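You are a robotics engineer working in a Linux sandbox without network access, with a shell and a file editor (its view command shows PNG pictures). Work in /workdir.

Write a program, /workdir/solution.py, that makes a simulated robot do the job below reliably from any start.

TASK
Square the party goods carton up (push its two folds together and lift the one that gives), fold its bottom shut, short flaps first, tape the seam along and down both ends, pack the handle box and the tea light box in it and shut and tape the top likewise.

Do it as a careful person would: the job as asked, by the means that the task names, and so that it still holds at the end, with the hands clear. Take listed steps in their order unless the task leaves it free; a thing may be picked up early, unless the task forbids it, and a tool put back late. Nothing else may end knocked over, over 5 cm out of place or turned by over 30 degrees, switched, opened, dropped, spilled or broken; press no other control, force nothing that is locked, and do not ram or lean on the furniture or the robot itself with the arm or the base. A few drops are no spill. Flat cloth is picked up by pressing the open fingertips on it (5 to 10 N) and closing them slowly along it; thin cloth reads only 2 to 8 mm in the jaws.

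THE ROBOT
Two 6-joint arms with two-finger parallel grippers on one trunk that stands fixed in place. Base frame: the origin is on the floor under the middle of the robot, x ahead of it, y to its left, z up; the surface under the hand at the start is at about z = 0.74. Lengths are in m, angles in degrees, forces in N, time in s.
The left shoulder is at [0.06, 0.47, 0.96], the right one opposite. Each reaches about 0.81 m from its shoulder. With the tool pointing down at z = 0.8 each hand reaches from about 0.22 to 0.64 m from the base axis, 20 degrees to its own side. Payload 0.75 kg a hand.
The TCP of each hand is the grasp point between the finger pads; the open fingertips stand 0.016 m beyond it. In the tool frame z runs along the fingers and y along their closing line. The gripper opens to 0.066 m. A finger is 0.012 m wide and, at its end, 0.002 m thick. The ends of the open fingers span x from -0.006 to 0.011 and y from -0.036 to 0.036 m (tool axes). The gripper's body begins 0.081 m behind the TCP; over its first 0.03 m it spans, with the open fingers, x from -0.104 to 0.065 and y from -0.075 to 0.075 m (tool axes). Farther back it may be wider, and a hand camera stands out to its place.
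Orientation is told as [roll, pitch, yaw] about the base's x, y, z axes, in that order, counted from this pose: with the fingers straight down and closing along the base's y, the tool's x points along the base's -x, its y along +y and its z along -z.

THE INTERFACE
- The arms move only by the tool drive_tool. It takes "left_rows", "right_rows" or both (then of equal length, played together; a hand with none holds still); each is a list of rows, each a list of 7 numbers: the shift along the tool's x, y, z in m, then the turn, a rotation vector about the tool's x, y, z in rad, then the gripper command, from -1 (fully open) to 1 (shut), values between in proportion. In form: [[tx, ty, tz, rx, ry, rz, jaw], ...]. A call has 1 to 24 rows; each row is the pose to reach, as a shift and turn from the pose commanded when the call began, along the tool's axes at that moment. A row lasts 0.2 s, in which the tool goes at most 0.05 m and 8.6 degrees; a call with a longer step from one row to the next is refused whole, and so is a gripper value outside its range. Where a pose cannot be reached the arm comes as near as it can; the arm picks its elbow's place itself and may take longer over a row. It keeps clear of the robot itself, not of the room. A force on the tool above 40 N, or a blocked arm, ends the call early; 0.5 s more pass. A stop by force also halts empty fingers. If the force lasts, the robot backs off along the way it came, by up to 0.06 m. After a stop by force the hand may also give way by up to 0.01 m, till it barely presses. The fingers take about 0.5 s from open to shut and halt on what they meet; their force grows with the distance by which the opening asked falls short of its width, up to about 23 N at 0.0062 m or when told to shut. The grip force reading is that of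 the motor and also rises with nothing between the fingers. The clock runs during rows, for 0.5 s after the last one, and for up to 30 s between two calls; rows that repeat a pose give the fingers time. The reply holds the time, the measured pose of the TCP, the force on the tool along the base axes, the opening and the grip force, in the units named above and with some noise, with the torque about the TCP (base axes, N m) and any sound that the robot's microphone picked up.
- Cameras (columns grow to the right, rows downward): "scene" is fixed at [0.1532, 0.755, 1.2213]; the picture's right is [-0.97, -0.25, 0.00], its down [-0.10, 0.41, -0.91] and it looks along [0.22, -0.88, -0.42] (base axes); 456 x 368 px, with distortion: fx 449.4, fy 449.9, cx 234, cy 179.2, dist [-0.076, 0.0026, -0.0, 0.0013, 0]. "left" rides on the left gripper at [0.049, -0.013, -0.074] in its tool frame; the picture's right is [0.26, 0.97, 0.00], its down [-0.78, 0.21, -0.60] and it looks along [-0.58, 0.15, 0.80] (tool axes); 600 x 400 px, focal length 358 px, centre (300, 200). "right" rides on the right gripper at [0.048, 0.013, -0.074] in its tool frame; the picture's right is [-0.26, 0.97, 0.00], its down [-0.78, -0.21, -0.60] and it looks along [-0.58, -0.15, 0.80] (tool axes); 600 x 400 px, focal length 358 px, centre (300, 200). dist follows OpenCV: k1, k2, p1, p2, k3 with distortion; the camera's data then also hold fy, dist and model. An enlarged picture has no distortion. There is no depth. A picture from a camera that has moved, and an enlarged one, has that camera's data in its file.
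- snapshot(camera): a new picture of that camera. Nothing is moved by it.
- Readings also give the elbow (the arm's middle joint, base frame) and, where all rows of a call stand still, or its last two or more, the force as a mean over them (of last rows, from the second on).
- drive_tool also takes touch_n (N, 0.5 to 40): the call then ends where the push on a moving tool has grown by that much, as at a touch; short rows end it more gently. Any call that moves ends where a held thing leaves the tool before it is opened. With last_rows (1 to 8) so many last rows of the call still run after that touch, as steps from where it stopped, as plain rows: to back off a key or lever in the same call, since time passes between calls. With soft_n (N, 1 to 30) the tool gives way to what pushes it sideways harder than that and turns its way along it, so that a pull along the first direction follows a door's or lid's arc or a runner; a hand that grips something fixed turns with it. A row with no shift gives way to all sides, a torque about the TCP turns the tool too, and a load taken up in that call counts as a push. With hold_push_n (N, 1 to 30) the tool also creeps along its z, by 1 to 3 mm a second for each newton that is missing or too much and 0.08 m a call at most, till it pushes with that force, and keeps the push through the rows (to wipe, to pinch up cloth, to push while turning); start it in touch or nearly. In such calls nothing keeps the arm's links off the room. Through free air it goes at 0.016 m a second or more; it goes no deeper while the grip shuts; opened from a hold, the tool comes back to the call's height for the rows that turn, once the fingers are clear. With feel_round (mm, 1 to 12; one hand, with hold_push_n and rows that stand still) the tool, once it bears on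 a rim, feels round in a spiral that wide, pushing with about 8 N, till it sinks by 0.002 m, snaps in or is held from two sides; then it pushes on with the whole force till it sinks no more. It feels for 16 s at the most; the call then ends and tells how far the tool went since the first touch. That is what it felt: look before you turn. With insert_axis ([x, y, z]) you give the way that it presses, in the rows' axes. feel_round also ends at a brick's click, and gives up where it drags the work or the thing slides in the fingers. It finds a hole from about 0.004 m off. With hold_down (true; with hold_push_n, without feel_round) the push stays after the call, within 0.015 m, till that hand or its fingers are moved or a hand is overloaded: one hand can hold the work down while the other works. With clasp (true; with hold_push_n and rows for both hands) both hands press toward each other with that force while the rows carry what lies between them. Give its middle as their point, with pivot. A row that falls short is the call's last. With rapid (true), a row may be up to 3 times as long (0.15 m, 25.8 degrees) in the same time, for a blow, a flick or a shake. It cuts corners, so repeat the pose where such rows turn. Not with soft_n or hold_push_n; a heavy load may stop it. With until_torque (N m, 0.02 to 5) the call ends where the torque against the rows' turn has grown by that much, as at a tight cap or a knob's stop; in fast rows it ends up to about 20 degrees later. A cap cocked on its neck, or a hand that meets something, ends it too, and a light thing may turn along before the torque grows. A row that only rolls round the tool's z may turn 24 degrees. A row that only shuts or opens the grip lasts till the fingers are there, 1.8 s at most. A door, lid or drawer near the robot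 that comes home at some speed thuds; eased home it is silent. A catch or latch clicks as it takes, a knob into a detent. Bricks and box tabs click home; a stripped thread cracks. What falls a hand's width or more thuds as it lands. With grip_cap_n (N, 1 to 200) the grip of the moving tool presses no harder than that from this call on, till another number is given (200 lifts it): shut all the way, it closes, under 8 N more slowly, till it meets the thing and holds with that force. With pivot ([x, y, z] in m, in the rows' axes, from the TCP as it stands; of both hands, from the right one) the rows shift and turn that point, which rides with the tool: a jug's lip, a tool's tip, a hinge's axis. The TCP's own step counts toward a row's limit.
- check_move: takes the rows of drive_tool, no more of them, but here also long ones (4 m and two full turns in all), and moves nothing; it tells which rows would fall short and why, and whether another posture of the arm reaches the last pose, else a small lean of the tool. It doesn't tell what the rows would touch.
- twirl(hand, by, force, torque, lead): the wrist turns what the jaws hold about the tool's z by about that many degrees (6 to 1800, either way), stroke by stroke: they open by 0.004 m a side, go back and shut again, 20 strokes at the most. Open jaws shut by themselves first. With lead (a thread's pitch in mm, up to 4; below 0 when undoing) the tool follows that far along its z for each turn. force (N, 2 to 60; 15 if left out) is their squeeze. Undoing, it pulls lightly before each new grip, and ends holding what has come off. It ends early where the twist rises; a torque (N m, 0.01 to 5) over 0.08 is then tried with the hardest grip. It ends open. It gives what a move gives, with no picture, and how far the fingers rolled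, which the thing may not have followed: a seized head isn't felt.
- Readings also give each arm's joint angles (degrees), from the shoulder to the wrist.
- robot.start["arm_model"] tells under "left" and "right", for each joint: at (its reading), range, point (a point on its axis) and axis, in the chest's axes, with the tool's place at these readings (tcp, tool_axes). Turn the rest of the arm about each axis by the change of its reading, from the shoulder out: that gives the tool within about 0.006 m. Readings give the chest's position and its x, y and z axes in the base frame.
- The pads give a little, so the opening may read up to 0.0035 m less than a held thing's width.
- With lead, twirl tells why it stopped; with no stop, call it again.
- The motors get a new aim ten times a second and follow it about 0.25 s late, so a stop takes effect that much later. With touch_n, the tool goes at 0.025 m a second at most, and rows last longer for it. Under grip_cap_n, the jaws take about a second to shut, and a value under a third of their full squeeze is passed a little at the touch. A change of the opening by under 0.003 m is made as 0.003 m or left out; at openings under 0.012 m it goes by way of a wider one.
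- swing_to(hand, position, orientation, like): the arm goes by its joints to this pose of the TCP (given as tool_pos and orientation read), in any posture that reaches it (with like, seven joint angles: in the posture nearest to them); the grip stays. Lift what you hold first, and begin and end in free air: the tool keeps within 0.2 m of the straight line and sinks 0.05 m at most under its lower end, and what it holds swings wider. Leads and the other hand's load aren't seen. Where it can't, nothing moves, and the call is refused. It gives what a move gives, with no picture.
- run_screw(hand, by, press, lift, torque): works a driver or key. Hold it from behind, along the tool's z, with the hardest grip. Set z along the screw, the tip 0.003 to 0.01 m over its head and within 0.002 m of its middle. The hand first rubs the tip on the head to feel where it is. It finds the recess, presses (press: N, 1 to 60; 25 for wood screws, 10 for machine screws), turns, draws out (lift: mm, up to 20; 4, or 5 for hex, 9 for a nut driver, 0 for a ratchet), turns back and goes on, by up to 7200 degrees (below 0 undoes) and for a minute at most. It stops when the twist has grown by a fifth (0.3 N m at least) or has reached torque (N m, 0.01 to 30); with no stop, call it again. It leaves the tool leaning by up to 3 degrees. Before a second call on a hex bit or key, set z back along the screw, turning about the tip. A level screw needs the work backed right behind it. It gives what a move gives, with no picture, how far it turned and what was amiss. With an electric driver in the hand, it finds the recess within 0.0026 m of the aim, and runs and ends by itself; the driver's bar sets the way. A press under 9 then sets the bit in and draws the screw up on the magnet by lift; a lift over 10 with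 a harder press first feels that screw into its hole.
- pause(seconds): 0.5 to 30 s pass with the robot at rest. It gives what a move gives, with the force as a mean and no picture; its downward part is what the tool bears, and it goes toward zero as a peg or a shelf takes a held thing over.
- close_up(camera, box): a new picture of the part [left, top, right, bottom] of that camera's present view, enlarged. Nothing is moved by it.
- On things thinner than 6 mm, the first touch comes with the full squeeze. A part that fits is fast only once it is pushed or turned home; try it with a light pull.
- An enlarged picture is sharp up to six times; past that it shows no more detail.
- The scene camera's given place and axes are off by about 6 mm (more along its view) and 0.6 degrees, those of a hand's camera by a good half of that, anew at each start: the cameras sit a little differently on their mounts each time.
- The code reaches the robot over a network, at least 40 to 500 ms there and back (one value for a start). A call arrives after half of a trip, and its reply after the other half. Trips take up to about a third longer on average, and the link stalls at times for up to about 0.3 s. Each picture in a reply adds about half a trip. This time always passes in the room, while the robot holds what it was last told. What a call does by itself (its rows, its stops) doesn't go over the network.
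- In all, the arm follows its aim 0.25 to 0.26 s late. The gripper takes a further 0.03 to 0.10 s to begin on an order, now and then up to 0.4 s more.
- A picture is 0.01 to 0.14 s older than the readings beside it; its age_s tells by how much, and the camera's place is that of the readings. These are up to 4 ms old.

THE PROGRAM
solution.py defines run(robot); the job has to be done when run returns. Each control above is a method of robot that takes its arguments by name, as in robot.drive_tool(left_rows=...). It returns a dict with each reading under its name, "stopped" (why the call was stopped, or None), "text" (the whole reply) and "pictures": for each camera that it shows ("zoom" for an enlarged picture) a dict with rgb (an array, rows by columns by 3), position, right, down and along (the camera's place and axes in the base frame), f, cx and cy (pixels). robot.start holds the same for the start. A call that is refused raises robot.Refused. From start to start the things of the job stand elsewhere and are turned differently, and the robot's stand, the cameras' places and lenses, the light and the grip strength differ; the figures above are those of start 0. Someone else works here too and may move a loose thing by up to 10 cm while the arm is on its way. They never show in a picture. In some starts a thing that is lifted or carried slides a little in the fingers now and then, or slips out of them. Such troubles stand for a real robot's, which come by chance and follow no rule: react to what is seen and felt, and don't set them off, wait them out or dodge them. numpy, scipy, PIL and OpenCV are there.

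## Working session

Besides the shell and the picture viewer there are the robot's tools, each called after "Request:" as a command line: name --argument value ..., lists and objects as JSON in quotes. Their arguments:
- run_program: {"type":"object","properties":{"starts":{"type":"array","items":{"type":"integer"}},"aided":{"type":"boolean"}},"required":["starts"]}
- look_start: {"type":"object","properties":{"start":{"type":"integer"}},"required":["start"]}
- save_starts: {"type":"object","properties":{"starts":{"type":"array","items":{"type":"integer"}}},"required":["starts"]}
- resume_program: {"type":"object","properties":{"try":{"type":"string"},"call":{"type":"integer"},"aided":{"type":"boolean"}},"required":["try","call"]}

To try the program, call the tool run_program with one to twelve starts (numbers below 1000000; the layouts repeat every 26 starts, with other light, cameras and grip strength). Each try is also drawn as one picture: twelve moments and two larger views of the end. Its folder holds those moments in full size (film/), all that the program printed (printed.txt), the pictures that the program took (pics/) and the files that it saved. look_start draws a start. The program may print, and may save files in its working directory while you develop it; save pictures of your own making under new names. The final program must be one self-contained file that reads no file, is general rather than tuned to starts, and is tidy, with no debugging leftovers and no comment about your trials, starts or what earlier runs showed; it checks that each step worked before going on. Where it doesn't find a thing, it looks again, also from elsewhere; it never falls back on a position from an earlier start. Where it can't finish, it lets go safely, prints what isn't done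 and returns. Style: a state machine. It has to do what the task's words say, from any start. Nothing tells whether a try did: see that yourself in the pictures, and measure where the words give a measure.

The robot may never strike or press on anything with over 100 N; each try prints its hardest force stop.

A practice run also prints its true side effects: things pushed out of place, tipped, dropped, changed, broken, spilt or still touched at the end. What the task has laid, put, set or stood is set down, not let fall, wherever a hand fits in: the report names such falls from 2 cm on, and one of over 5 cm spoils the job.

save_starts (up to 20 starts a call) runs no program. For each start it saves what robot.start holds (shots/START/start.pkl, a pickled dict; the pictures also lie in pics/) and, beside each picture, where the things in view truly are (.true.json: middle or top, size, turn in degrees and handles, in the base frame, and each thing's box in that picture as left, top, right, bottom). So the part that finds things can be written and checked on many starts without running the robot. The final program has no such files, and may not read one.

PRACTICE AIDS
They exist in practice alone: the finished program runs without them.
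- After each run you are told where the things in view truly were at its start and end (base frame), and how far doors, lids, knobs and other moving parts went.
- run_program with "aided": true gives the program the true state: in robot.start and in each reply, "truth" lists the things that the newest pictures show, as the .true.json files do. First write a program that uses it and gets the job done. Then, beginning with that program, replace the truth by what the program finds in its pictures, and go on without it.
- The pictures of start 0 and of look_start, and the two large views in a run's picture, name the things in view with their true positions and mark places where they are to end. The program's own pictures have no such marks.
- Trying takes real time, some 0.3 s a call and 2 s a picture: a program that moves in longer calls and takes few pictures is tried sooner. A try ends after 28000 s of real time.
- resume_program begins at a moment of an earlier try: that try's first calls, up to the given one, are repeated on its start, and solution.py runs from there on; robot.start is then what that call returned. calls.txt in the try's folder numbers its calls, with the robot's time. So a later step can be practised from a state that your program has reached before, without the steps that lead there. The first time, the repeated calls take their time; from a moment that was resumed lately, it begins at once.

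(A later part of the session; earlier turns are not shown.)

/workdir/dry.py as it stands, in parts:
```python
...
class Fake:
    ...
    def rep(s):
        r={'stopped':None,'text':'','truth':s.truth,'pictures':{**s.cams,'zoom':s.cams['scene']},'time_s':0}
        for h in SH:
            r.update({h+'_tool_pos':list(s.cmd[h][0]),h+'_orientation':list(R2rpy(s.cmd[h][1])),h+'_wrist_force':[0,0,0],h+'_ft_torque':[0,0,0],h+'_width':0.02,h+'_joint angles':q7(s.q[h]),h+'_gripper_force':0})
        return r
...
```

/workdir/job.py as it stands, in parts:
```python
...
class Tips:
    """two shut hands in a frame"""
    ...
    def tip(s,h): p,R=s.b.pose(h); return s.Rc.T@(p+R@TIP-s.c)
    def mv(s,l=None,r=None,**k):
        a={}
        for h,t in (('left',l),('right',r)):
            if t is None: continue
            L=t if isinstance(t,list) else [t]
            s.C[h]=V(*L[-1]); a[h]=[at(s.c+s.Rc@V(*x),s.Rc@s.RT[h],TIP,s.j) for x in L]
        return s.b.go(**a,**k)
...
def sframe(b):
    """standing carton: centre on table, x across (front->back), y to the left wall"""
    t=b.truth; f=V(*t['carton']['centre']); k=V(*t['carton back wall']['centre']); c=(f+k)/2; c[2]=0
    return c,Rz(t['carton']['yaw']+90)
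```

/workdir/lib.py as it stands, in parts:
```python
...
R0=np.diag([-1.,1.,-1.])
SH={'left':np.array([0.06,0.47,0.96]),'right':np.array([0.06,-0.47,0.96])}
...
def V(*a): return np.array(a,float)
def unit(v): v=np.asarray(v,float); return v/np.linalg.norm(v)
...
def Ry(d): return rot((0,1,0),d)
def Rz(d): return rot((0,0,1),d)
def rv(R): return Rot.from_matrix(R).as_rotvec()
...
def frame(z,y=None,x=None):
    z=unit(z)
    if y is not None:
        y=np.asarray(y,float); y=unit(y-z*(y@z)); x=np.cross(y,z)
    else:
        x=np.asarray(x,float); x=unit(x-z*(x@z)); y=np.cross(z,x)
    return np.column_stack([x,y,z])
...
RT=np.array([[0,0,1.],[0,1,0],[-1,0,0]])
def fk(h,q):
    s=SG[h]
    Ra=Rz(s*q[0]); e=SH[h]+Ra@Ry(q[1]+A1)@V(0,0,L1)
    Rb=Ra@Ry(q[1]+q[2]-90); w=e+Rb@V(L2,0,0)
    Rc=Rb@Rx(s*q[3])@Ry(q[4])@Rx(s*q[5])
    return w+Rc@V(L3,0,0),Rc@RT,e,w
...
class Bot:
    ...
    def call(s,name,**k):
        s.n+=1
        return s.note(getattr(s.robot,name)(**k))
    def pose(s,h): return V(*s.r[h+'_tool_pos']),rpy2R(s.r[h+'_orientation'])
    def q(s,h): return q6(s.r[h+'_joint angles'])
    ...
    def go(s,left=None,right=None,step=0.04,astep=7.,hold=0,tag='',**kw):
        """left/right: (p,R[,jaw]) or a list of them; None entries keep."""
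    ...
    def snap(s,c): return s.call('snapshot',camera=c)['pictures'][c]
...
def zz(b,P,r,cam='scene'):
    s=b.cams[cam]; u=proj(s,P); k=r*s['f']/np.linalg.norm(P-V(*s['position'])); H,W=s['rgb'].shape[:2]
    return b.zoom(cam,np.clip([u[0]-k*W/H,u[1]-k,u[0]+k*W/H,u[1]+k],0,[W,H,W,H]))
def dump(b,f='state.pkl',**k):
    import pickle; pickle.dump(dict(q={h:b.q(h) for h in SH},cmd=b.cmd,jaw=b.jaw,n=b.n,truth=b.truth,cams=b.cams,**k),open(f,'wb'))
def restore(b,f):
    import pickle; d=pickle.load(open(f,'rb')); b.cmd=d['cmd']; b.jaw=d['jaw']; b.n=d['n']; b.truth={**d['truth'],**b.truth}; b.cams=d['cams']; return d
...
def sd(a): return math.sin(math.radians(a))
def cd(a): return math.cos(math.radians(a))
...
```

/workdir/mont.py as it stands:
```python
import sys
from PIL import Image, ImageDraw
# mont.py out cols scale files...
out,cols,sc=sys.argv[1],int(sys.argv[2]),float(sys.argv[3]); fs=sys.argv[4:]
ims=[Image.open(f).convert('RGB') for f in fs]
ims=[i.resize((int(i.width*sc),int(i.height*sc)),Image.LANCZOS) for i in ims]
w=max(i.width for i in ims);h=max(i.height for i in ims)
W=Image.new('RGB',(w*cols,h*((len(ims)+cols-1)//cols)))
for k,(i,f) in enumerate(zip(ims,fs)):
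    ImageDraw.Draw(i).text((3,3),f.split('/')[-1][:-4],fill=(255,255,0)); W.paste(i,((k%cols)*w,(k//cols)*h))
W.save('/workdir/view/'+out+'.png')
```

Request:
resume_program --try "030_start7" --call 96 --aided true

```text
start 7: the program ran to its end; ended at 173 s after 22 calls; force stops 0; side effects: none; picture: runs/031_start7/film.png
truly, at the start (base frame, m): party goods carton middle [0.387, -0.025, 0.742], turned -90.0 degrees; handle box middle [0.359, 0.245, 0.759], turned -70.0 degrees; party goods carton inside top [0.332, -0.025, 0.828], turned -90.0 degrees; tea light box middle [0.573, 0.256, 0.758], turned 177.0 degrees; party goods carton left bottom flap middle [0.287, 0.011, 0.749], turned to 0.0 degrees (shut 90.0, open 0.0); party goods carton front bottom flap middle [0.283, -0.025, 0.742], turned to 0.0 degrees (shut 90.0, open 0.0); party goods carton back bottom flap middle [0.282, -0.194, 0.752], turned to 0.0 degrees (shut 90.0, open 0.0); party goods carton left wall middle [0.387, 0.01, 0.749], turned to 2.0 degrees (shut 90.0, open 0.0); party goods carton back wall middle [0.386, -0.195, 0.752], turned to 178.0 degrees (shut 90.0, open 0.0); party goods carton left top flap middle [0.487, 0.009, 0.749], turned to 0.0 degrees (shut 90.0, open 0.0); party goods carton front top flap middle [0.491, -0.026, 0.742], turned to 0.0 degrees (shut 90.0, open 0.0); party goods carton back top flap middle [0.49, -0.196, 0.752], turned to 0.0 degrees (shut 90.0, open 0.0)
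truly, at the end (base frame, m): party goods carton middle [0.269, -0.064, 0.886], turned -105.0 degrees; handle box middle [0.368, 0.254, 0.767], turned -93.0 degrees; tea light box middle [0.573, 0.256, 0.758], turned 177.0 degrees; party goods carton left bottom flap middle [0.374, -0.01, 0.943], turned to 89.7 degrees (shut 90.0, open 0.0); party goods carton back bottom flap middle [0.415, -0.102, 0.984], turned to 30.7 degrees (shut 90.0, open 0.0); party goods carton front bottom flap middle [0.3, -0.073, 0.975], turned to 49.8 degrees (shut 90.0, open 0.0); party goods carton right bottom flap middle [0.331, -0.162, 0.943], turned to 89.8 degrees (shut 90.0, open 0.0); party goods carton left wall middle [0.385, 0.031, 0.886], turned to 90.6 degrees (shut 90.0, open 0.0); party goods carton right wall middle [0.321, -0.204, 0.886], turned to 90.6 degrees (shut 90.0, open 0.0); party goods carton back wall middle [0.437, -0.108, 0.886], turned to 89.4 degrees (shut 90.0, open 0.0); party goods carton left top flap middle [0.385, 0.031, 0.786], turned to 0.1 degrees (shut 90.0, open 0.0); party goods carton right top flap middle [0.321, -0.204, 0.786], turned to 0.0 degrees (shut 90.0, open 0.0); party goods carton back top flap middle [0.437, -0.108, 0.783], turned to -0.4 degrees (shut 90.0, open 0.0); party goods carton front top flap middle [0.273, -0.066, 0.783], turned to 5.5 degrees (shut 90.0, open 0.0); blue tape gun middle [0.438, -0.541, 0.769], turned -3.0 degrees
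truly, parts that move: party goods carton left bottom flap turns from 90 (shut) to 0 (open) degrees: 0 at the start, 0 to 152.4 on the way, 89.7 at the end; party goods carton front bottom flap turns from 90 (shut) to 0 (open) degrees: 0 at the start, -1.4 to 90.3 on the way, 49.8 at the end; party goods carton back bottom flap turns from 90 (shut) to 0 (open) degrees: 0 at the start, -1.5 to 61.1 on the way, 30.7 at the end; party goods carton left wall turns from 90 (shut) to 0 (open) degrees: 2 at the start, 2 to 91.7 on the way, 90.6 at the end; party goods carton back wall turns from 90 (shut) to 0 (open) degrees: 178 at the start, 88.3 to 178 on the way, 89.4 at the end; party goods carton left top flap turns from 90 (shut) to 0 (open) degrees: 0 at the start, 0 to 0.1 on the way, 0.1 at the end; party goods carton front top flap turns from 90 (shut) to 0 (open) degrees: 0 at the start, 0 to 13.7 on the way, 5.5 at the end; party goods carton back top flap turns from 90 (shut) to 0 (open) degrees: 0 at the start, -10.6 to 0.4 on the way, -0.4 at the end
[103] start  l[-124    7 1016] F[ 1 -1  4] r[ 120  -17 1013] F[2 1 3]     C [0.303, -0.082, 0.886] -92.0 90 bbf=-1 btf=-0 bw=92 fbf=-1 ftf=1 lbf=98 ltf=-0 lw=88 rbf=98 rtf=0 rw=88
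[105] 45  l[ -69    1 1001] F[-10   9   4] r[ 67 -32 996] F[15  3  5]     C [0.304, -0.083, 0.886] -101.0 90 bbf=19 btf=-0 bw=88 fbf=23 ftf=3 lbf=90 ltf=-0 lw=92 rbf=90 rtf=0 rw=92
[107] 80  l[-57  -5 978] F[-6  0  9] r[ 52 -29 973] F[ 8 -2  9]     C [0.305, -0.083, 0.886] -101.0 90 bbf=54 btf=-0 bw=88 fbf=53 ftf=3 lbf=90 ltf=-0 lw=92 rbf=90 rtf=0 rw=92
[109] 95  l[-54  -5 969] F[-1 -6 10] r[ 51 -25 966] F[ 4 -2 12]     C [0.302, -0.083, 0.886] -101.0 90 bbf=61 btf=-2 bw=88 fbf=67 ftf=5 lbf=90 ltf=-0 lw=92 rbf=90 rtf=0 rw=92
[111] 110  l[-38   7 950] F[ 0 -1  9] r[ 53 -23 956] F[ 3 -1 12]     C [0.277, -0.078, 0.883] -101.0 89 bbf=43 btf=-2 bw=88 fbf=90 lbf=90 ltf=-0 lw=92 rbf=90 rtf=0 rw=92
[113] 125  l[-40   4 950] F[ 4 -4 14] r[ 53 -18 947] F[-1 -6 17]     C [0.275, -0.077, 0.882] -101.0 89 bbf=44 btf=-2 bw=88 fbf=90 lbf=90 ltf=0 lw=92 rbf=90 rtf=0 rw=92
[116]   back  l[ -55  158 1086] F[ 6 -6  1] r[  54 -167 1082] F[ 3  2 -2]     C [0.269, -0.064, 0.886] -105.0 90 bbf=31 btf=-0 bw=89 fbf=50 ftf=6 lbf=90 ltf=0 lw=91 rbf=90 rtf=0 rw=91
```

```bash
cd /workdir; python3 mont.py a 2 1.0 $(ls runs/031_start7/pics/*zoom.png | tail -2)
```

```text
(no output)
```

View /workdir/view/a.png

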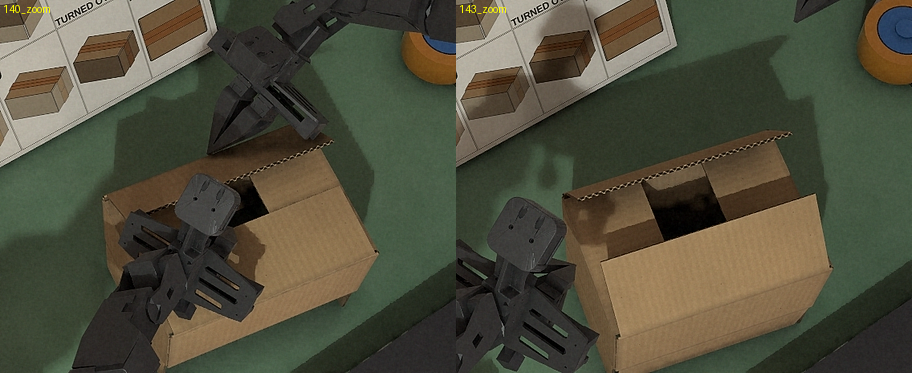

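```bash
cd /workdir; ls runs/009_start10 runs/009_start10/pics | head -40; cat runs/009_start10/solution.py 2>/dev/null | head -50; cut -c1-420 runs/009_start10/printed.txt | tail -12; ls view
```

```text
runs/009_start10:
calls.txt
film
film.png
pics
printed.txt
solution.py
state.pkl

runs/009_start10/pics:
000_left.json
000_left.png
000_right.json
000_right.png
000_scene.json
000_scene.png
002_scene.json
002_scene.png
009_right.json
009_right.png
012_right.json
012_right.png
013_zoom.json
013_zoom.png
016_right.json
016_right.png
017_zoom.json
017_zoom.png
023_right.json
023_right.png
024_zoom.json
024_zoom.png
031_right.json
031_right.png
032_zoom.json
032_zoom.png
import sys; sys.path.insert(0,'/workdir')
from lib import *
import os,time
def run(robot):
    b=Bot(robot)
    b.go(left=(V(0.3,0.45,1.05),R0),right=(V(0.35,-0.45,1.0),R0))
    b.snap('scene')
    g=b.truth['blue tape gun']; Rg=Rz(g['yaw']); hp=V(*g['handles'][0])
    p=hp+Rg@V(0.0,0,0); R=Rg@R0
    def tr(cam='right'):
        b.snap(cam); g=b.truth['blue tape gun']; P,Rt=b.pose('right')
        print('   gun',g['centre'],g['yaw'],g['tilt'],'in tool',Rt.T@(V(*g['centre'])-P),Rt.T@(V(*g['handles'][0])-P))
    b.go(right=(p+V(0,0,0.06),R),hold=1)
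    b.go(right=(p+V(0,0,-0.005),R),hold=1,step=0.015)
    b.go(right=(None,None,1.),hold=6,grip_cap_n=13)
    def lift(a,t):
        s,c=np.sin(np.radians(a)),np.cos(np.radians(a))
        return (p+Rg@V(0.247*(1-c)-0.029*s,0,0.247*s+0.029*(c-1)+0.008),Rg@Ry(-t)@R0)
    b.go(right=[lift(a,a*35/55) for a in range(5,56,5)],step=0.015); tr()
    b.go(right=(None,None,1.),hold=3,grip_cap_n=200)
    b.go(right=(b.cmd['right'][0]+V(0,0,0.1),Rg@R0),hold=2,step=0.02,astep=4)
    tr(); zz(b,b.cmd['right'][0]-V(0,0,0.08),0.2)
    ro=V(0,-0.0335,0.24)
    def gp(P,al): R=Rx(al)@R0; return (P-R@ro,R)
    b.go(right=gp(V(0.42,-0.2,0.82),30),hold=2,step=0.02,astep=4)
    tr(); zz(b,V(0.42,-0.28,0.9),0.2)
    for z in (0.79,0.775,0.765,0.755):
        b.go(right=gp(V(0.42,-0.2,z),30),hold=2,step=0.005)
    tr(); zz(b,V(0.42,-0.28,0.85),0.15)
    for y in (-0.23,-0.26,-0.3,-0.34):
        b.go(right=gp(V(0.42,y,z),30),hold=2,step=0.005)
    tr(); zz(b,V(0.42,-0.28,0.85),0.15)
    dump(b)
[12]  t=26.2 r p=[ 0.4206 -0.2938  1.0389] dp=[ 0.6 -2.8 -5.7] dr=[-1.   0.9  0.2] F=[ 4.2 -0.7 -1.9] T=[-0.44, 0.21, 0.13] w=0.0218 gf=32.1 q=[12  3 95 29 78  7] 
   gun [0.428, -0.228, 0.959] 96.0 94 in tool [-0.0089  0.0189  0.1017] [-0.0115  0.0004  0.0091]
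[15]  t=28.7 r p=[ 0.4205 -0.2939  1.0134] dp=[ 0.5 -2.9 -1.2] dr=[-0.8  0.3 -0.1] F=[ 0.7 -0.3 -1.2] T=[-0.45, 0.11, 0.11] w=0.0218 gf=32.4 q=[ 12   3 100  30  73   4] 
[16]  t=30.3 r p=[ 0.4198 -0.294   0.9987] dp=[-0.2 -3.  -0.9] dr=[-0.8  0.3  0. ] F=[-0.7 -0.5 -1.3] T=[-0.48, 0.17, 0.13] w=0.0218 gf=32.3 q=[ 12   4 102  30  71   3] 
[17]  t=31.7 r p=[ 0.4208 -0.2927  0.9901] dp=[ 0.8 -1.7  0.5] dr=[-0.5  0.1  0. ] F=[ 0.4 -0.6  1.3] T=[-0.29, 0.19, 0.1] w=0.0218 gf=32.4 q=[ 12   5 103  31  69   2] 
[18]  t=33.1 r p=[ 0.4221 -0.2898  0.9874] dp=[2.1 1.2 7.8] dr=[ 0.6 -0.7  0. ] F=[ 1.9 -0.3  7.6] T=[0.32, 0.14, 0.12] w=0.0218 gf=32.5 q=[ 12   5 104  32  67   0] 
   gun [0.432, -0.221, 0.909] 93.0 93 in tool [-0.0089  0.0193  0.1026] [-0.0118  0.0003  0.0089]
[21]  t=35.6 r p=[ 0.4226 -0.3146  0.9827] dp=[2.6 6.4 3.1] dr=[ 0.9 -0.4  0.3] F=[6.7 1.7 3.7] T=[0.74, -0.3, -0.12] w=0.0218 gf=33.1 q=[  8   5 105  33  69  -4] 
[22]  t=37.8 r p=[ 0.4232 -0.3444  0.9825] dp=[3.2 6.6 2.9] dr=[ 1.1 -0.2  0.2] F=[5.  2.1 3.6] T=[0.8, -0.3, -0.15] w=0.022 gf=33.1 q=[  4   4 106  33  71  -8] 
[23]  t=40.4 r p=[ 0.4222 -0.3838  0.9827] dp=[2.2 7.2 3.1] dr=[ 1.4 -0.3  0.3] F=[3.5 2.1 3.9] T=[0.87, -0.31, -0.14] w=0.022 gf=33.3 q=[ -3   4 106  33  74 -13] 
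[24]  t=43.0 r p=[ 0.4198 -0.4258  0.9833] dp=[-0.2  5.2  3.7] dr=[ 1.1 -0.4  0.2] F=[-4.3  2.1  2.2] T=[0.66, -0.22, -0.09] w=0.022 gf=33.0 q=[ -9   4 105  32  78 -18] 
   gun [0.431, -0.353, 0.91] 92.0 92 in tool [-0.0109  0.0244  0.1004] [-0.0122  0.0008  0.0079]
a.png
scenes0.png
scenes18.png
scenes9.png
```

```bash
cd /workdir; cat >> job.py <<'EOF'
def take_gun(b):
    g=b.truth['blue tape gun']; Rg=Rz(g['yaw']); p=V(*g['handles'][0]); R=Rg@R0
    b.go(right=(p+V(0,0,0.2),R,-1))
    b.go(right=(p+V(0,0,0.06),R),hold=1)
    e=p+V(0,0,0.06)-b.pose('right')[0]; e[2]=0
    b.go(right=(p+e+V(0,0,-0.005),R),hold=1,step=0.015)
    b.go(right=(None,None,1.),hold=6,grip_cap_n=13)
    def lift(a,t): return (p+Rg@V(0.247*(1-cd(a))-0.029*sd(a),0,0.247*sd(a)+0.029*(cd(a)-1)+0.008),Rg@Ry(-t)@R0)
    b.go(right=[lift(a,a*35/55) for a in range(5,56,5)],step=0.015)
    b.go(right=(None,None,1.),hold=3,grip_cap_n=200)
    b.go(right=(b.cmd['right'][0]+V(0,0,0.1),Rg@R0),hold=2,step=0.02,astep=4)
def roller(b):
    """true roller centre (base frame) and in the read tool frame"""
    g=b.truth['blue tape gun']; P,Rt=b.pose('right'); h=V(*g['handles'][0]); d=unit(V(*g['centre'])-h)
    y=unit(Rt[:,1]-d*(Rt[:,1]@d)); a=math.degrees(math.atan2(0.017,0.0935))
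    gx=d*cd(a)-y*sd(a); gy=y*cd(a)+d*sd(a)
    r=h+0.235*gx-0.0335*gy
    return r,Rt.T@(r-P)
EOF
cat > solution.py <<'EOF'
import sys; sys.path.insert(0,'/workdir')
from job import *
def run(robot):
    b=Bot(robot,False); restore(b,'/workdir/runs/031_start7/state.pkl')
    b.call('pause',seconds=0.5)
    c,Rc=sframe(b); zt=0.9465
    T=Tips(b,(c,Rc),{'left':Rz(20)@frame((0,-sd(50),-cd(50)),y=(1,0,0)),'right':Rz(15)@frame((0,sd(50),-cd(50)),y=(-1,0,0))})
    def P(s,a,r=0.062): return V(s*(0.085-r*sd(a)+0.004*cd(a)),-s*0.02,zt+0.0035+r*cd(a)+0.004*sd(a))
    T.mv(P(-1,40)+V(0,0,0.03),P(1,10)+V(0.02,0,0.05))
    T.mv([P(-1,a,0.05) for a in (45,60,75,90,102)],step=0.015,hold=1); T.rep('front')
    T.mv(None,[P(1,a,0.06) for a in (10,25,40,55,70,85,100)],step=0.015,hold=1); T.rep('back')
    T.mv(None,[P(1,60),P(1,30,0.07),P(1,30,0.07)+V(0,-0.2,0.05)],step=0.02)
    T.mv([P(-1,60),P(-1,30,0.07),V(0,0.07,1.05)],step=0.02); T.rep('off')
    T.c,T.Rc=c,Rc=sframe(b)
    T.RT['left']=frame((0,-sd(45),-cd(45)),y=(1,0,0)); T.j=-1
    T.mv((0,0.07,1.04),hold=2); e=V(0,0.07,1.04)-T.tip('left'); e[2]=0
    T.mv(V(0,0.07,0.94)+e,step=0.015,hold=1); T.rep('hold')
    zz(b,c+V(0,0,zt),0.2)
    take_gun(b); b.snap('right'); print(roller(b),b.q('right'),b.r['right_width'])
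    dump(b)
EOF
python3 dry.py runs/031_start7 2>&1 | tail -3
```

```text
    def snap(s,c): return s.call('snapshot',camera=c)['pictures'][c]
                          ~~~~~~~~~~~~~~~~~~~~~~~~~~~~~~~~~~~~~~~^^^
KeyError: 'right'
```

Request:
resume_program --try "031_start7" --call 118 --aided true

```text
start 7: the program ran to its end; ended at 213 s after 21 calls; force stops 0; side effects: parcel front bottom is still touched; tape gun is still touched; picture: runs/032_start7/film.png
truly, at the start (base frame, m): party goods carton middle [0.387, -0.025, 0.742], turned -90.0 degrees; handle box middle [0.359, 0.245, 0.759], turned -70.0 degrees; party goods carton inside top [0.332, -0.025, 0.828], turned -90.0 degrees; tea light box middle [0.573, 0.256, 0.758], turned 177.0 degrees; party goods carton left bottom flap middle [0.287, 0.011, 0.749], turned to 0.0 degrees (shut 90.0, open 0.0); party goods carton front bottom flap middle [0.283, -0.025, 0.742], turned to 0.0 degrees (shut 90.0, open 0.0); party goods carton back bottom flap middle [0.282, -0.194, 0.752], turned to 0.0 degrees (shut 90.0, open 0.0); party goods carton left wall middle [0.387, 0.01, 0.749], turned to 2.0 degrees (shut 90.0, open 0.0); party goods carton back wall middle [0.386, -0.195, 0.752], turned to 178.0 degrees (shut 90.0, open 0.0); party goods carton left top flap middle [0.487, 0.009, 0.749], turned to 0.0 degrees (shut 90.0, open 0.0); party goods carton front top flap middle [0.491, -0.026, 0.742], turned to 0.0 degrees (shut 90.0, open 0.0); party goods carton back top flap middle [0.49, -0.196, 0.752], turned to 0.0 degrees (shut 90.0, open 0.0)
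truly, at the end (base frame, m): party goods carton middle [0.367, -0.074, 0.886], turned -114.0 degrees; handle box middle [0.368, 0.254, 0.767], turned -93.0 degrees; tea light box middle [0.573, 0.256, 0.758], turned 177.0 degrees; party goods carton left bottom flap middle [0.475, -0.039, 0.943], turned to 89.5 degrees (shut 90.0, open 0.0); party goods carton front bottom flap middle [0.398, -0.088, 0.973], turned to 53.1 degrees (shut 90.0, open 0.0); party goods carton left wall middle [0.494, 0.0, 0.886], turned to 87.8 degrees (shut 90.0, open 0.0); blue tape gun middle [0.409, -0.54, 0.959], turned 168.0 degrees; party goods carton back bottom flap middle [0.5, -0.14, 0.982], turned to 35.8 degrees (shut 90.0, open 0.0); party goods carton right bottom flap middle [0.415, -0.185, 0.943], turned to 89.6 degrees (shut 90.0, open 0.0); party goods carton back wall middle [0.523, -0.15, 0.886], turned to 92.2 degrees (shut 90.0, open 0.0); party goods carton left top flap middle [0.494, 0.0, 0.786], turned to 0.1 degrees (shut 90.0, open 0.0); party goods carton front top flap middle [0.369, -0.075, 0.783], turned to 3.2 degrees (shut 90.0, open 0.0); party goods carton right wall middle [0.396, -0.223, 0.886], turned to 87.8 degrees (shut 90.0, open 0.0); party goods carton back top flap middle [0.52, -0.148, 0.783], turned to 4.4 degrees (shut 90.0, open 0.0); party goods carton right top flap middle [0.396, -0.223, 0.786], turned to 0.0 degrees (shut 90.0, open 0.0); carton leaflet middle [0.753, -0.084, 0.873], turned -92.0 degrees
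truly, parts that move: party goods carton left bottom flap turns from 90 (shut) to 0 (open) degrees: 0 at the start, 0 to 97.9 on the way, 89.5 at the end; party goods carton front bottom flap turns from 90 (shut) to 0 (open) degrees: 0 at the start, -1.4 to 90.3 on the way, 53.1 at the end; party goods carton back bottom flap turns from 90 (shut) to 0 (open) degrees: 0 at the start, -1.4 to 66.5 on the way, 35.8 at the end; party goods carton left wall turns from 90 (shut) to 0 (open) degrees: 2 at the start, 2 to 91.7 on the way, 87.8 at the end; party goods carton back wall turns from 90 (shut) to 0 (open) degrees: 178 at the start, 88.3 to 178 on the way, 92.2 at the end; party goods carton left top flap turns from 90 (shut) to 0 (open) degrees: 0 at the start, 0 to 0.1 on the way, 0.1 at the end; party goods carton front top flap turns from 90 (shut) to 0 (open) degrees: 0 at the start, 0 to 17.4 on the way, 3.2 at the end; party goods carton back top flap turns from 90 (shut) to 0 (open) degrees: 0 at the start, -10.6 to 4.4 on the way, 4.4 at the end
[121] front  l[-40  16 950] F[ 0 -1  4] r[ 100  -28 1064] F[-2 -2  0]     C [0.322, -0.064, 0.886] -109.0 90 bbf=31 btf=2 bw=92 fbf=50 ftf=5 lbf=90 ltf=0 lw=88 rbf=90 rtf=0 rw=88
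[123] back  l[-39  17 949] F[ 1 -1  4] r[ 35 -22 971] F[ -2 -10  23]     C [0.323, -0.064, 0.886] -109.0 90 bbf=66 btf=2 bw=92 fbf=50 ftf=5 lbf=90 ltf=0 lw=88 rbf=90 rtf=0 rw=88
[126] off  l[  -3   72 1041] F[-5  2 -3] r[  56 -224 1060] F[5 2 0]     C [0.323, -0.064, 0.886] -109.0 90 bbf=35 btf=1 bw=92 fbf=48 ftf=5 lbf=90 ltf=0 lw=88 rbf=90 rtf=0 rw=88
[129] hold  l[  0  69 949] F[ 5 -2  9] r[  19 -228 1060] F[5 2 0]     C [0.367, -0.074, 0.886] -114.0 90 bbf=36 btf=4 bw=92 fbf=53 ftf=3 lbf=90 ltf=0 lw=88 rbf=90 rtf=0 rw=88
(array([ 0.3705, -0.5842,  0.8206]), array([ 0.0469, -0.0254,  0.2419])) [-14.9   2.7  86.3   0.4  91.5 -11.3] 0.0218
```

```bash
cd /workdir; sed -i "s/'pictures':{\*\*s.cams,'zoom':s.cams\['scene'\]}/'pictures':{**{k:s.cams['scene'] for k in ('left','right','zoom')},**s.cams}/" dry.py
cat > solution.py <<'EOF'
import sys; sys.path.insert(0,'/workdir')
from job import *
def run(robot):
    b=Bot(robot,False); restore(b,'/workdir/runs/031_start7/state.pkl')
    b.call('pause',seconds=0.5)
    c,Rc=sframe(b); zt=0.9465
    T=Tips(b,(c,Rc),{'left':frame((0,-sd(28),-cd(28)),y=(1,0,0)),'right':frame((0,sd(25),-cd(25)),y=(-1,0,0))})
    def P(s,a,r=0.062): return V(s*(0.085-r*sd(a)+0.004*cd(a)),-s*0.08,zt+0.0035+r*cd(a)+0.004*sd(a))
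    T.mv(P(-1,40)+V(0,0,0.04),P(1,10)+V(0.02,0,0.05))
    T.mv(P(-1,42),P(1,18),step=0.02,hold=1); T.rep('at')
    T.mv([P(-1,a) for a in (50,55,60)],[P(1,a) for a in (30,45,60)],step=0.015,hold=1); T.rep('60')
    T.mv(*[[P(s,a) for a in (70,80,90,98)] for s in (-1,1)],step=0.015,hold=1); T.rep('90')
    T.mv(*[[P(s,a) for a in (80,65,50,35)]+[P(s,35)+V(0,0,0.03)] for s in (-1,1)],step=0.015,hold=1); T.rep('off')
    T.mv(None,(0,-0.3,1.05))
    T.c,T.Rc=c,Rc=sframe(b); T.j=-1
    T.mv((0,0.08,1.03),hold=2); e=V(0,0.08,1.03)-T.tip('left'); e[2]=0
    T.mv(V(0,0.08,0.94)+e,step=0.015,hold=1); T.rep('hold')
    zz(b,c+V(0,0,zt),0.2)
    take_gun(b); b.snap('right'); print(roller(b),b.q('right'),b.r['right_width'])
    dump(b)
EOF
python3 dry.py runs/031_start7 2>&1 | tail -3
```

```text
dry: margin {'left': 36.5479079438274, 'right': 34.03430191340938} {'left': array([ 49.,  33.,  65.,  25.,  67., -64.]), 'right': array([-13.,   3.,  85.,   0.,  92., -10.])}
```

Request:
resume_program --try "031_start7" --call 118 --aided true

```text
start 7: the program ran to its end; ended at 210 s after 23 calls; force stops 0; side effects: parcel front bottom is still touched; tape gun is still touched; picture: runs/033_start7/film.png
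truly, at the start (base frame, m): party goods carton middle [0.387, -0.025, 0.742], turned -90.0 degrees; handle box middle [0.359, 0.245, 0.759], turned -70.0 degrees; party goods carton inside top [0.332, -0.025, 0.828], turned -90.0 degrees; tea light box middle [0.573, 0.256, 0.758], turned 177.0 degrees; party goods carton left bottom flap middle [0.287, 0.011, 0.749], turned to 0.0 degrees (shut 90.0, open 0.0); party goods carton front bottom flap middle [0.283, -0.025, 0.742], turned to 0.0 degrees (shut 90.0, open 0.0); party goods carton back bottom flap middle [0.282, -0.194, 0.752], turned to 0.0 degrees (shut 90.0, open 0.0); party goods carton left wall middle [0.387, 0.01, 0.749], turned to 2.0 degrees (shut 90.0, open 0.0); party goods carton back wall middle [0.386, -0.195, 0.752], turned to 178.0 degrees (shut 90.0, open 0.0); party goods carton left top flap middle [0.487, 0.009, 0.749], turned to 0.0 degrees (shut 90.0, open 0.0); party goods carton front top flap middle [0.491, -0.026, 0.742], turned to 0.0 degrees (shut 90.0, open 0.0); party goods carton back top flap middle [0.49, -0.196, 0.752], turned to 0.0 degrees (shut 90.0, open 0.0)
truly, at the end (base frame, m): party goods carton middle [0.269, -0.024, 0.886], turned -126.0 degrees; handle box middle [0.368, 0.254, 0.767], turned -93.0 degrees; party goods carton inside top [0.338, -0.075, 0.941], turned -126.0 degrees; tea light box middle [0.573, 0.256, 0.758], turned 177.0 degrees; party goods carton left bottom flap middle [0.382, -0.014, 0.943], turned to 90.0 degrees (shut 90.0, open 0.0); party goods carton front bottom flap middle [0.303, -0.049, 0.947], turned to 90.3 degrees (shut 90.0, open 0.0); party goods carton left wall middle [0.409, 0.02, 0.886], turned to 87.7 degrees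 (shut 90.0, open 0.0); party goods carton back bottom flap middle [0.39, -0.121, 0.986], turned to 24.4 degrees (shut 90.0, open 0.0); blue tape gun middle [0.41, -0.539, 0.96], turned 168.0 degrees; party goods carton back wall middle [0.404, -0.132, 0.886], turned to 92.3 degrees (shut 90.0, open 0.0); party goods carton right bottom flap middle [0.291, -0.142, 0.943], turned to 90.1 degrees (shut 90.0, open 0.0); party goods carton left top flap middle [0.409, 0.02, 0.786], turned to 0.1 degrees (shut 90.0, open 0.0); party goods carton front top flap middle [0.272, -0.027, 0.783], turned to 6.1 degrees (shut 90.0, open 0.0); party goods carton right wall middle [0.264, -0.176, 0.886], turned to 87.7 degrees (shut 90.0, open 0.0); party goods carton back top flap middle [0.404, -0.132, 0.783], turned to 1.0 degrees (shut 90.0, open 0.0); party goods carton right top flap middle [0.264, -0.176, 0.786], turned to 0.0 degrees (shut 90.0, open 0.0)
truly, parts that move: party goods carton left bottom flap turns from 90 (shut) to 0 (open) degrees: 0 at the start, 0 to 90.1 on the way, 90 at the end; party goods carton front bottom flap turns from 90 (shut) to 0 (open) degrees: 0 at the start, 0 to 90.3 on the way, 90.3 at the end; party goods carton back bottom flap turns from 90 (shut) to 0 (open) degrees: 0 at the start, 0 to 36.2 on the way, 24.4 at the end; party goods carton left wall turns from 90 (shut) to 0 (open) degrees: 2 at the start, 2 to 92.1 on the way, 87.7 at the end; party goods carton back wall turns from 90 (shut) to 0 (open) degrees: 178 at the start, 87.9 to 178 on the way, 92.3 at the end; party goods carton left top flap turns from 90 (shut) to 0 (open) degrees: 0 at the start, 0 to 0.1 on the way, 0.1 at the end; party goods carton front top flap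 turns from 90 (shut) to 0 (open) degrees: 0 at the start, 0 to 6.2 on the way, 6.1 at the end; party goods carton back top flap turns from 90 (shut) to 0 (open) degrees: 0 at the start, -0.4 to 1.1 on the way, 1 at the end
[121] at  l[ -50   80 1005] F[ 1 -1  3] r[  73  -86 1004] F[7 7 1]     C [0.269, -0.064, 0.886] -105.0 90 bbf=31 btf=-0 bw=89 fbf=50 ftf=6 lbf=90 ltf=0 lw=91 rbf=90 rtf=0 rw=91
[123] 60  l[-41  80 985] F[-8  5 -1] r[ 39 -85 981] F[7 6 2]     C [0.259, -0.049, 0.886] -113.0 90 bbf=36 btf=-0 bw=90 fbf=53 ftf=6 lbf=90 ltf=0 lw=90 rbf=90 rtf=0 rw=90
[125] 90  l[-26  78 954] F[-1  1  7] r[ 34 -87 953] F[ 3 -1  7]     C [0.254, -0.033, 0.886] -123.0 90 bbf=33 btf=-0 bw=88 fbf=84 ftf=6 lbf=90 ltf=0 lw=92 rbf=90 rtf=0 rw=92
[127] off  l[ -54   81 1019] F[ 1  0 -5] r[  54  -85 1028] F[-2 -1 -3]     C [0.253, -0.031, 0.886] -124.0 90 bbf=31 btf=0 bw=89 fbf=50 ftf=6 lbf=90 ltf=0 lw=91 rbf=90 rtf=0 rw=91
[131] hold  l[  2  79 946] F[12 -2 11] r[ 127 -281 1049] F[3 3 1]     C [0.269, -0.024, 0.886] -126.0 90 bbf=24 btf=1 bw=92 fbf=90 ftf=6 lbf=90 ltf=0 lw=88 rbf=90 rtf=0 rw=88
(array([ 0.3716, -0.5818,  0.8214]), array([ 0.045 , -0.0246,  0.2397])) [-14.9   2.7  86.6   0.6  91.4 -11.4] 0.0218
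```

```bash
cd /workdir; cat > solution.py <<'EOF'
import sys; sys.path.insert(0,'/workdir')
from job import *
def run(robot):
    b=Bot(robot,False); b.n=128
    b.call('pause',seconds=0.5); b.cmd={h:b.pose(h) for h in SH}; b.snap('scene')
    if 'carton back wall' not in b.truth: restore(b,'/workdir/runs/033_start7/state.pkl')
    c,Rc=sframe(b); zt=0.9465
    T=Tips(b,(c,Rc),{'left':frame((sd(43),0,-cd(43)),y=(0,1,0)),'right':frame((-sd(40),0,-cd(40)),y=(0,-1,0))})
    def P(s,a,r=0.058): return V(s*(0.085-r*sd(a)+0.004*cd(a)),0,zt+0.0035+r*cd(a)+0.004*sd(a))
    T.mv((-0.1,0.02,1.05),(0.09,-0.03,1.04))
    T.mv(P(-1,35),P(1,12),step=0.02,hold=1); T.rep('at')
    T.mv([P(-1,a) for a in (50,55,60)],[P(1,a) for a in (30,45,60)],step=0.015,hold=1); T.rep('60')
    T.mv(*[[P(s,a) for a in (70,80,90,98)] for s in (-1,1)],step=0.015,hold=1); T.rep('90')
    T.mv(*[[P(s,a) for a in (80,65,50,35)]+[P(s,35)+V(0,0,0.03)] for s in (-1,1)],step=0.015,hold=1); T.rep('off')
    T.RT['right']=Rz(30)@R0; T.mv(None,(0.1,-0.25,1.05))
    T.c,T.Rc=c,Rc=sframe(b); T.j=-1
    T.RT['left']=frame((0,-sd(25),-cd(25)),y=(1,0,0))
    T.mv((0,0.07,1.03),hold=2); e=V(0,0.07,1.03)-T.tip('left'); e[2]=0
    T.mv(V(0,0.07,0.94)+e,step=0.015,hold=1); T.rep('hold')
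    zz(b,c+V(0,0,zt),0.2)
    take_gun(b); b.snap('right'); print(roller(b),b.q('right'),b.r['right_width'])
    dump(b)
EOF
python3 dry.py runs/033_start7 2>&1 | tail -3
```

```text
    if q2 is None or margin(q2)<0: raise RuntimeError(f'unreachable {tag} {h} row {k} p={p} z={R[:,2]} q={q2}')
                                   ^^^^^^^^^^^^^^^^^^^^^^^^^^^^^^^^^^^^^^^^^^^^^^^^^^^^^^^^^^^^^^^^^^^^^^^^^^^^
RuntimeError: unreachable  left row 13 p=[ 0.38   -0.0181  1.0458] z=[-0.2484 -0.3419 -0.9063] q=None
```

Request:
resume_program --try "033_start7" --call 128 --aided true

```text
start 7: the program crashed; ended at 202 s after 12 calls; force stops 0; side effects: none; picture: runs/034_start7/film.png
truly, at the start (base frame, m): party goods carton middle [0.387, -0.025, 0.742], turned -90.0 degrees; handle box middle [0.359, 0.245, 0.759], turned -70.0 degrees; party goods carton inside top [0.332, -0.025, 0.828], turned -90.0 degrees; tea light box middle [0.573, 0.256, 0.758], turned 177.0 degrees; party goods carton left bottom flap middle [0.287, 0.011, 0.749], turned to 0.0 degrees (shut 90.0, open 0.0); party goods carton front bottom flap middle [0.283, -0.025, 0.742], turned to 0.0 degrees (shut 90.0, open 0.0); party goods carton back bottom flap middle [0.282, -0.194, 0.752], turned to 0.0 degrees (shut 90.0, open 0.0); party goods carton left wall middle [0.387, 0.01, 0.749], turned to 2.0 degrees (shut 90.0, open 0.0); party goods carton back wall middle [0.386, -0.195, 0.752], turned to 178.0 degrees (shut 90.0, open 0.0); party goods carton left top flap middle [0.487, 0.009, 0.749], turned to 0.0 degrees (shut 90.0, open 0.0); party goods carton front top flap middle [0.491, -0.026, 0.742], turned to 0.0 degrees (shut 90.0, open 0.0); party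 goods carton back top flap middle [0.49, -0.196, 0.752], turned to 0.0 degrees (shut 90.0, open 0.0)
truly, at the end (base frame, m): party goods carton middle [0.252, -0.03, 0.886], turned -124.0 degrees; handle box middle [0.368, 0.254, 0.767], turned -93.0 degrees; tea light box middle [0.573, 0.256, 0.758], turned 177.0 degrees; party goods carton front bottom flap middle [0.279, -0.048, 0.975], turned to 49.8 degrees (shut 90.0, open 0.0); party goods carton back bottom flap middle [0.371, -0.113, 0.98], turned to 40.6 degrees (shut 90.0, open 0.0); party goods carton left bottom flap middle [0.367, -0.014, 0.943], turned to 89.4 degrees (shut 90.0, open 0.0); party goods carton right bottom flap middle [0.279, -0.144, 0.943], turned to 89.6 degrees (shut 90.0, open 0.0); party goods carton left wall middle [0.392, 0.022, 0.886], turned to 89.5 degrees (shut 90.0, open 0.0); party goods carton right wall middle [0.255, -0.18, 0.886], turned to 89.5 degrees (shut 90.0, open 0.0); party goods carton back wall middle [0.395, -0.129, 0.886], turned to 90.5 degrees (shut 90.0, open 0.0); party goods carton front top flap middle [0.256, -0.033, 0.783], turned to 6.3 degrees (shut 90.0, open 0.0); party goods carton right top flap middle [0.255, -0.18, 0.786], turned to 0.0 degrees (shut 90.0, open 0.0); party goods carton back top flap middle [0.395, -0.129, 0.783], turned to -0.5 degrees (shut 90.0, open 0.0); blue tape gun middle [0.438, -0.541, 0.769], turned -3.0 degrees
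truly, parts that move: party goods carton left bottom flap turns from 90 (shut) to 0 (open) degrees: 0 at the start, 0 to 89.7 on the way, 89.4 at the end; party goods carton front bottom flap turns from 90 (shut) to 0 (open) degrees: 0 at the start, 0 to 84 on the way, 49.8 at the end; party goods carton back bottom flap turns from 90 (shut) to 0 (open) degrees: 0 at the start, 0 to 81.1 on the way, 40.6 at the end; party goods carton left wall turns from 90 (shut) to 0 (open) degrees: 2 at the start, 2 to 92.1 on the way, 89.5 at the end; party goods carton back wall turns from 90 (shut) to 0 (open) degrees: 178 at the start, 87.9 to 178 on the way, 90.5 at the end; party goods carton left top flap turns from 90 (shut) to 0 (open) degrees: 0 at the start, 0 to 0.1 on the way, 0.1 at the end; party goods carton front top flap turns from 90 (shut) to 0 (open) degrees: 0 at the start, 0 to 6.3 on the way, 6.3 at the end; party goods carton back top flap turns from 90 (shut) to 0 (open) degrees: 0 at the start, -0.5 to 0.9 on the way, -0.5 at the end
[132] at  l[ -60    1 1012] F[-6  5 -1] r[  79   -2 1012] F[ -3 -10  -2]     C [0.253, -0.031, 0.886] -124.0 90 bbf=31 btf=0 bw=89 fbf=50 ftf=6 lbf=90 lw=91 rbf=90
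[134] 60  l[-41  -1 996] F[-7  6 -1] r[ 45   1 982] F[ 6 12  3]     C [0.253, -0.03, 0.886] -124.0 90 bbf=45 btf=0 bw=89 fbf=50 ftf=6 lbf=90 lw=91 rbf=90
[136] 90  l[-26  -3 971] F[ 1 -1  7] r[ 32   1 955] F[3 2 8]     C [0.253, -0.031, 0.886] -124.0 90 bbf=81 bw=89 fbf=76 ftf=5 lbf=90 lw=91 rbf=90
[138] off  l[ -55   -1 1029] F[ 0  0 -5] r[  55    0 1033] F[ -4 -11  -4]     C [0.252, -0.03, 0.886] -124.0 90 bbf=41 btf=-0 bw=90 fbf=50 ftf=6 lbf=89 lw=90 rbf=90
Traceback (most recent call last):
  File "solution.py", line 18, in run
    T.mv((0,0.07,1.03),hold=2); e=V(0,0.07,1.03)-T.tip('left'); e[2]=0
    ~~~~^^^^^^^^^^^^^^^^^^^^^^
  File "/workdir/job.py", line 14, in mv
    return s.b.go(**a,**k)
           ~~~~~~^^^^^^^^^
  File "/workdir/lib.py", line 99, in go
    if q2 is None or margin(q2)<0: raise RuntimeError(f'unreachable {tag} {h} row {k} p={p} z={R[:,2]} q={q2}')
                                   ^^^^^^^^^^^^^^^^^^^^^^^^^^^^^^^^^^^^^^^^^^^^^^^^^^^^^^^^^^^^^^^^^^^^^^^^^^^^
RuntimeError: unreachable  left row 13 p=[ 0.3649 -0.0181  1.0458] z=[-0.2363 -0.3504 -0.9063] q=None
```

```bash
cd /workdir; cat > solution.py <<'EOF'
import sys; sys.path.insert(0,'/workdir')
from job import *
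def run(robot):
    b=Bot(robot,False); restore(b,'/workdir/runs/033_start7/state.pkl'); b.n=140
    b.call('pause',seconds=0.5); b.cmd={h:b.pose(h) for h in SH}; b.snap('scene')
    c,Rc=sframe(b); zt=0.9465
    T=Tips(b,(c,Rc),{'left':frame((0,-sd(42),-cd(42)),y=(1,0,0))},-1)
    T.mv((0.003,0.08,1.022),hold=2); e=V(0.003,0.08,1.022)-T.tip('left'); e[2]=0
    T.mv(V(0.003,0.08,1.0)+e,step=0.015,hold=1); T.rep('on')
    T.mv(V(0.003,0.08,0.938)+e,step=0.015,hold=1); T.rep('hold')
    zz(b,c+V(0,0,zt),0.2)
    take_gun(b); b.snap('right'); print(roller(b),b.q('right'),b.r['right_width'])
    dump(b)
EOF
python3 dry.py runs/033_start7 2>&1 | tail -3
```

```text
    if q2 is None or margin(q2)<0: raise RuntimeError(f'unreachable {tag} {h} row {k} p={p} z={R[:,2]} q={q2}')
                                   ^^^^^^^^^^^^^^^^^^^^^^^^^^^^^^^^^^^^^^^^^^^^^^^^^^^^^^^^^^^^^^^^^^^^^^^^^^^^
RuntimeError: unreachable  right row 19 p=[ 0.4307 -0.5603  1.2134] z=[ 0.  0. -1.] q=[ -13.6838   16.7408   35.6479    0.      127.6112 -147.4838]
```

Request:
resume_program --try "034_start7" --call 140 --aided true

```text
start 7: the program ran to its end; ended at 229 s after 16 calls; force stops 0; side effects: parcel back bottom is still touched; parcel front bottom is still touched; tape gun is still touched; picture: runs/035_start7/film.png
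truly, at the start (base frame, m): party goods carton middle [0.387, -0.025, 0.742], turned -90.0 degrees; handle box middle [0.359, 0.245, 0.759], turned -70.0 degrees; party goods carton inside top [0.332, -0.025, 0.828], turned -90.0 degrees; tea light box middle [0.573, 0.256, 0.758], turned 177.0 degrees; party goods carton left bottom flap middle [0.287, 0.011, 0.749], turned to 0.0 degrees (shut 90.0, open 0.0); party goods carton front bottom flap middle [0.283, -0.025, 0.742], turned to 0.0 degrees (shut 90.0, open 0.0); party goods carton back bottom flap middle [0.282, -0.194, 0.752], turned to 0.0 degrees (shut 90.0, open 0.0); party goods carton left wall middle [0.387, 0.01, 0.749], turned to 2.0 degrees (shut 90.0, open 0.0); party goods carton back wall middle [0.386, -0.195, 0.752], turned to 178.0 degrees (shut 90.0, open 0.0); party goods carton left top flap middle [0.487, 0.009, 0.749], turned to 0.0 degrees (shut 90.0, open 0.0); party goods carton front top flap middle [0.491, -0.026, 0.742], turned to 0.0 degrees (shut 90.0, open 0.0); party goods carton back top flap middle [0.49, -0.196, 0.752], turned to 0.0 degrees (shut 90.0, open 0.0)
truly, at the end (base frame, m): party goods carton middle [0.253, -0.031, 0.886], turned -124.0 degrees; handle box middle [0.368, 0.254, 0.767], turned -93.0 degrees; party goods carton inside top [0.325, -0.079, 0.941], turned -124.0 degrees; tea light box middle [0.573, 0.256, 0.758], turned 177.0 degrees; party goods carton left bottom flap middle [0.368, -0.015, 0.943], turned to 89.4 degrees (shut 90.0, open 0.0); party goods carton left wall middle [0.393, 0.021, 0.886], turned to 89.5 degrees (shut 90.0, open 0.0); party goods carton back bottom flap middle [0.362, -0.106, 0.96], turned to 71.9 degrees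 (shut 90.0, open 0.0); party goods carton front bottom flap middle [0.288, -0.054, 0.957], turned to 77.0 degrees (shut 90.0, open 0.0); blue tape gun middle [0.413, -0.538, 0.959], turned 167.0 degrees; party goods carton back wall middle [0.396, -0.129, 0.886], turned to 90.5 degrees (shut 90.0, open 0.0); party goods carton right bottom flap middle [0.28, -0.145, 0.943], turned to 89.6 degrees (shut 90.0, open 0.0); party goods carton left top flap middle [0.393, 0.021, 0.786], turned to 0.1 degrees (shut 90.0, open 0.0); party goods carton right wall middle [0.256, -0.181, 0.886], turned to 89.5 degrees (shut 90.0, open 0.0); party goods carton back top flap middle [0.396, -0.129, 0.783], turned to 0.4 degrees (shut 90.0, open 0.0); party goods carton front top flap middle [0.257, -0.033, 0.783], turned to 5.5 degrees (shut 90.0, open 0.0); party goods carton right top flap middle [0.256, -0.181, 0.786], turned to 0.0 degrees (shut 90.0, open 0.0)
truly, parts that move: party goods carton left bottom flap turns from 90 (shut) to 0 (open) degrees: 0 at the start, 0 to 89.5 on the way, 89.4 at the end; party goods carton front bottom flap turns from 90 (shut) to 0 (open) degrees: 0 at the start, 0 to 77 on the way, 77 at the end; party goods carton back bottom flap turns from 90 (shut) to 0 (open) degrees: 0 at the start, 0 to 81.1 on the way, 71.9 at the end; party goods carton left wall turns from 90 (shut) to 0 (open) degrees: 2 at the start, 2 to 89.5 on the way, 89.5 at the end; party goods carton back wall turns from 90 (shut) to 0 (open) degrees: 178 at the start, 89.2 to 178 on the way, 90.5 at the end; party goods carton left top flap turns from 90 (shut) to 0 (open) degrees: 0 at the start, 0 to 0.1 on the way, 0.1 at the end; party goods carton front top flap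 turns from 90 (shut) to 0 (open) degrees: 0 at the start, 0 to 6.3 on the way, 5.5 at the end; party goods carton back top flap turns from 90 (shut) to 0 (open) degrees: 0 at the start, -0.5 to 0.9 on the way, 0.4 at the end
[144] on  l[   4   81 1005] F[12 -2  2]     C [0.252, -0.03, 0.886] -124.0 90 bbf=41 btf=-0 bw=90 fbf=50 ftf=6 lbf=89 lw=90 rbf=90
[146] hold  l[  7  78 961] F[ 5  0 10]     C [0.253, -0.031, 0.886] -124.0 90 bbf=71 btf=1 bw=90 fbf=76 ftf=5 lbf=89 lw=90 rbf=90
(array([ 0.3809, -0.5809,  0.8189]), array([ 0.0354, -0.0239,  0.2447])) [-14.5   3.1  85.6   0.5  92.3 -11.1] 0.0218
```

```bash
cd /workdir; cat >> lib.py <<'EOF'
def jac(h,q):
    p,R=fk(h,q)[:2]; J=np.zeros((6,6))
    for i in range(6):
        d=q.copy(); d[i]+=0.01; p2,R2=fk(h,d)[:2]; J[:3,i]=(p2-p)/math.radians(0.01); J[3:,i]=rv(R2@R.T)/math.radians(0.01)
    return J
EOF
cat > /tmp/fit.py <<'EOF'
import sys,glob; sys.path.insert(0,'/workdir')
from lib import *
import matplotlib; matplotlib.use('Agg'); import matplotlib.pyplot as plt
D=np.vstack([np.loadtxt(f,ndmin=2) for f in glob.glob('/workdir/runs/*/log.txt')])
fig,ax=plt.subplots(2,6,figsize=(16,6))
for k,h in enumerate(('left','right')):
    d=D[D[:,1]==k]; tau=np.array([jac(h,r[8:14]).T@r[14:20] for r in d]); dq=d[:,8:14]-d[:,2:8]
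    for j in range(6):
        a=np.polyfit(tau[:,j],dq[:,j],1); print(h,j,'deg/Nm %.2f off %.2f res %.2f'%(a[0],a[1],np.std(dq[:,j]-np.polyval(a,tau[:,j]))),'k=%.0f'%(57.3/a[0]))
        ax[k,j].plot(tau[:,j],dq[:,j],'.')
plt.tight_layout(); plt.savefig('/workdir/view/a.png',dpi=80)
EOF
python3 /tmp/fit.py
```

```text
Traceback (most recent call last):
  File "/tmp/fit.py", line 3, in <module>
    import matplotlib; matplotlib.use('Agg'); import matplotlib.pyplot as plt
    ^^^^^^^^^^^^^^^^^
ModuleNotFoundError: No module named 'matplotlib'
```

```bash
cd /workdir; sed -i '/matplotlib/d; /plt/d; /ax\[k,j\]/d' /tmp/fit.py; cat >> /tmp/fit.py <<'EOF'
    print('   free-air tau range',np.percentile(tau,[15,85],axis=0))
EOF
python3 /tmp/fit.py
```

```text
left 0 deg/Nm 0.68 off 0.19 res 0.66 k=84
left 1 deg/Nm 0.23 off 0.13 res 0.65 k=251
left 2 deg/Nm 0.13 off 0.28 res 0.61 k=457
left 3 deg/Nm 0.44 off -0.13 res 0.51 k=131
left 4 deg/Nm 0.09 off -0.00 res 0.44 k=668
left 5 deg/Nm 1.41 off 0.18 res 0.49 k=41
   free-air tau range [[-1.2634 -3.069  -3.266  -0.4567 -2.1944 -0.0682]
 [ 0.9819  1.962   2.3405  0.4922  1.6318  0.0222]]
right 0 deg/Nm 0.66 off -0.75 res 0.63 k=87
right 1 deg/Nm 0.26 off -0.07 res 0.57 k=220
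right 2 deg/Nm 0.18 off 0.47 res 0.55 k=314
right 3 deg/Nm 0.38 off 0.35 res 0.60 k=152
right 4 deg/Nm 0.05 off 0.09 res 0.38 k=1045
right 5 deg/Nm 6.69 off -0.54 res 0.56 k=9
   free-air tau range [[-1.3631 -1.9265 -2.9313 -0.5515 -1.394  -0.0487]
 [ 0.6029  1.4269  1.9675  0.5803  1.2215  0.0365]]
```

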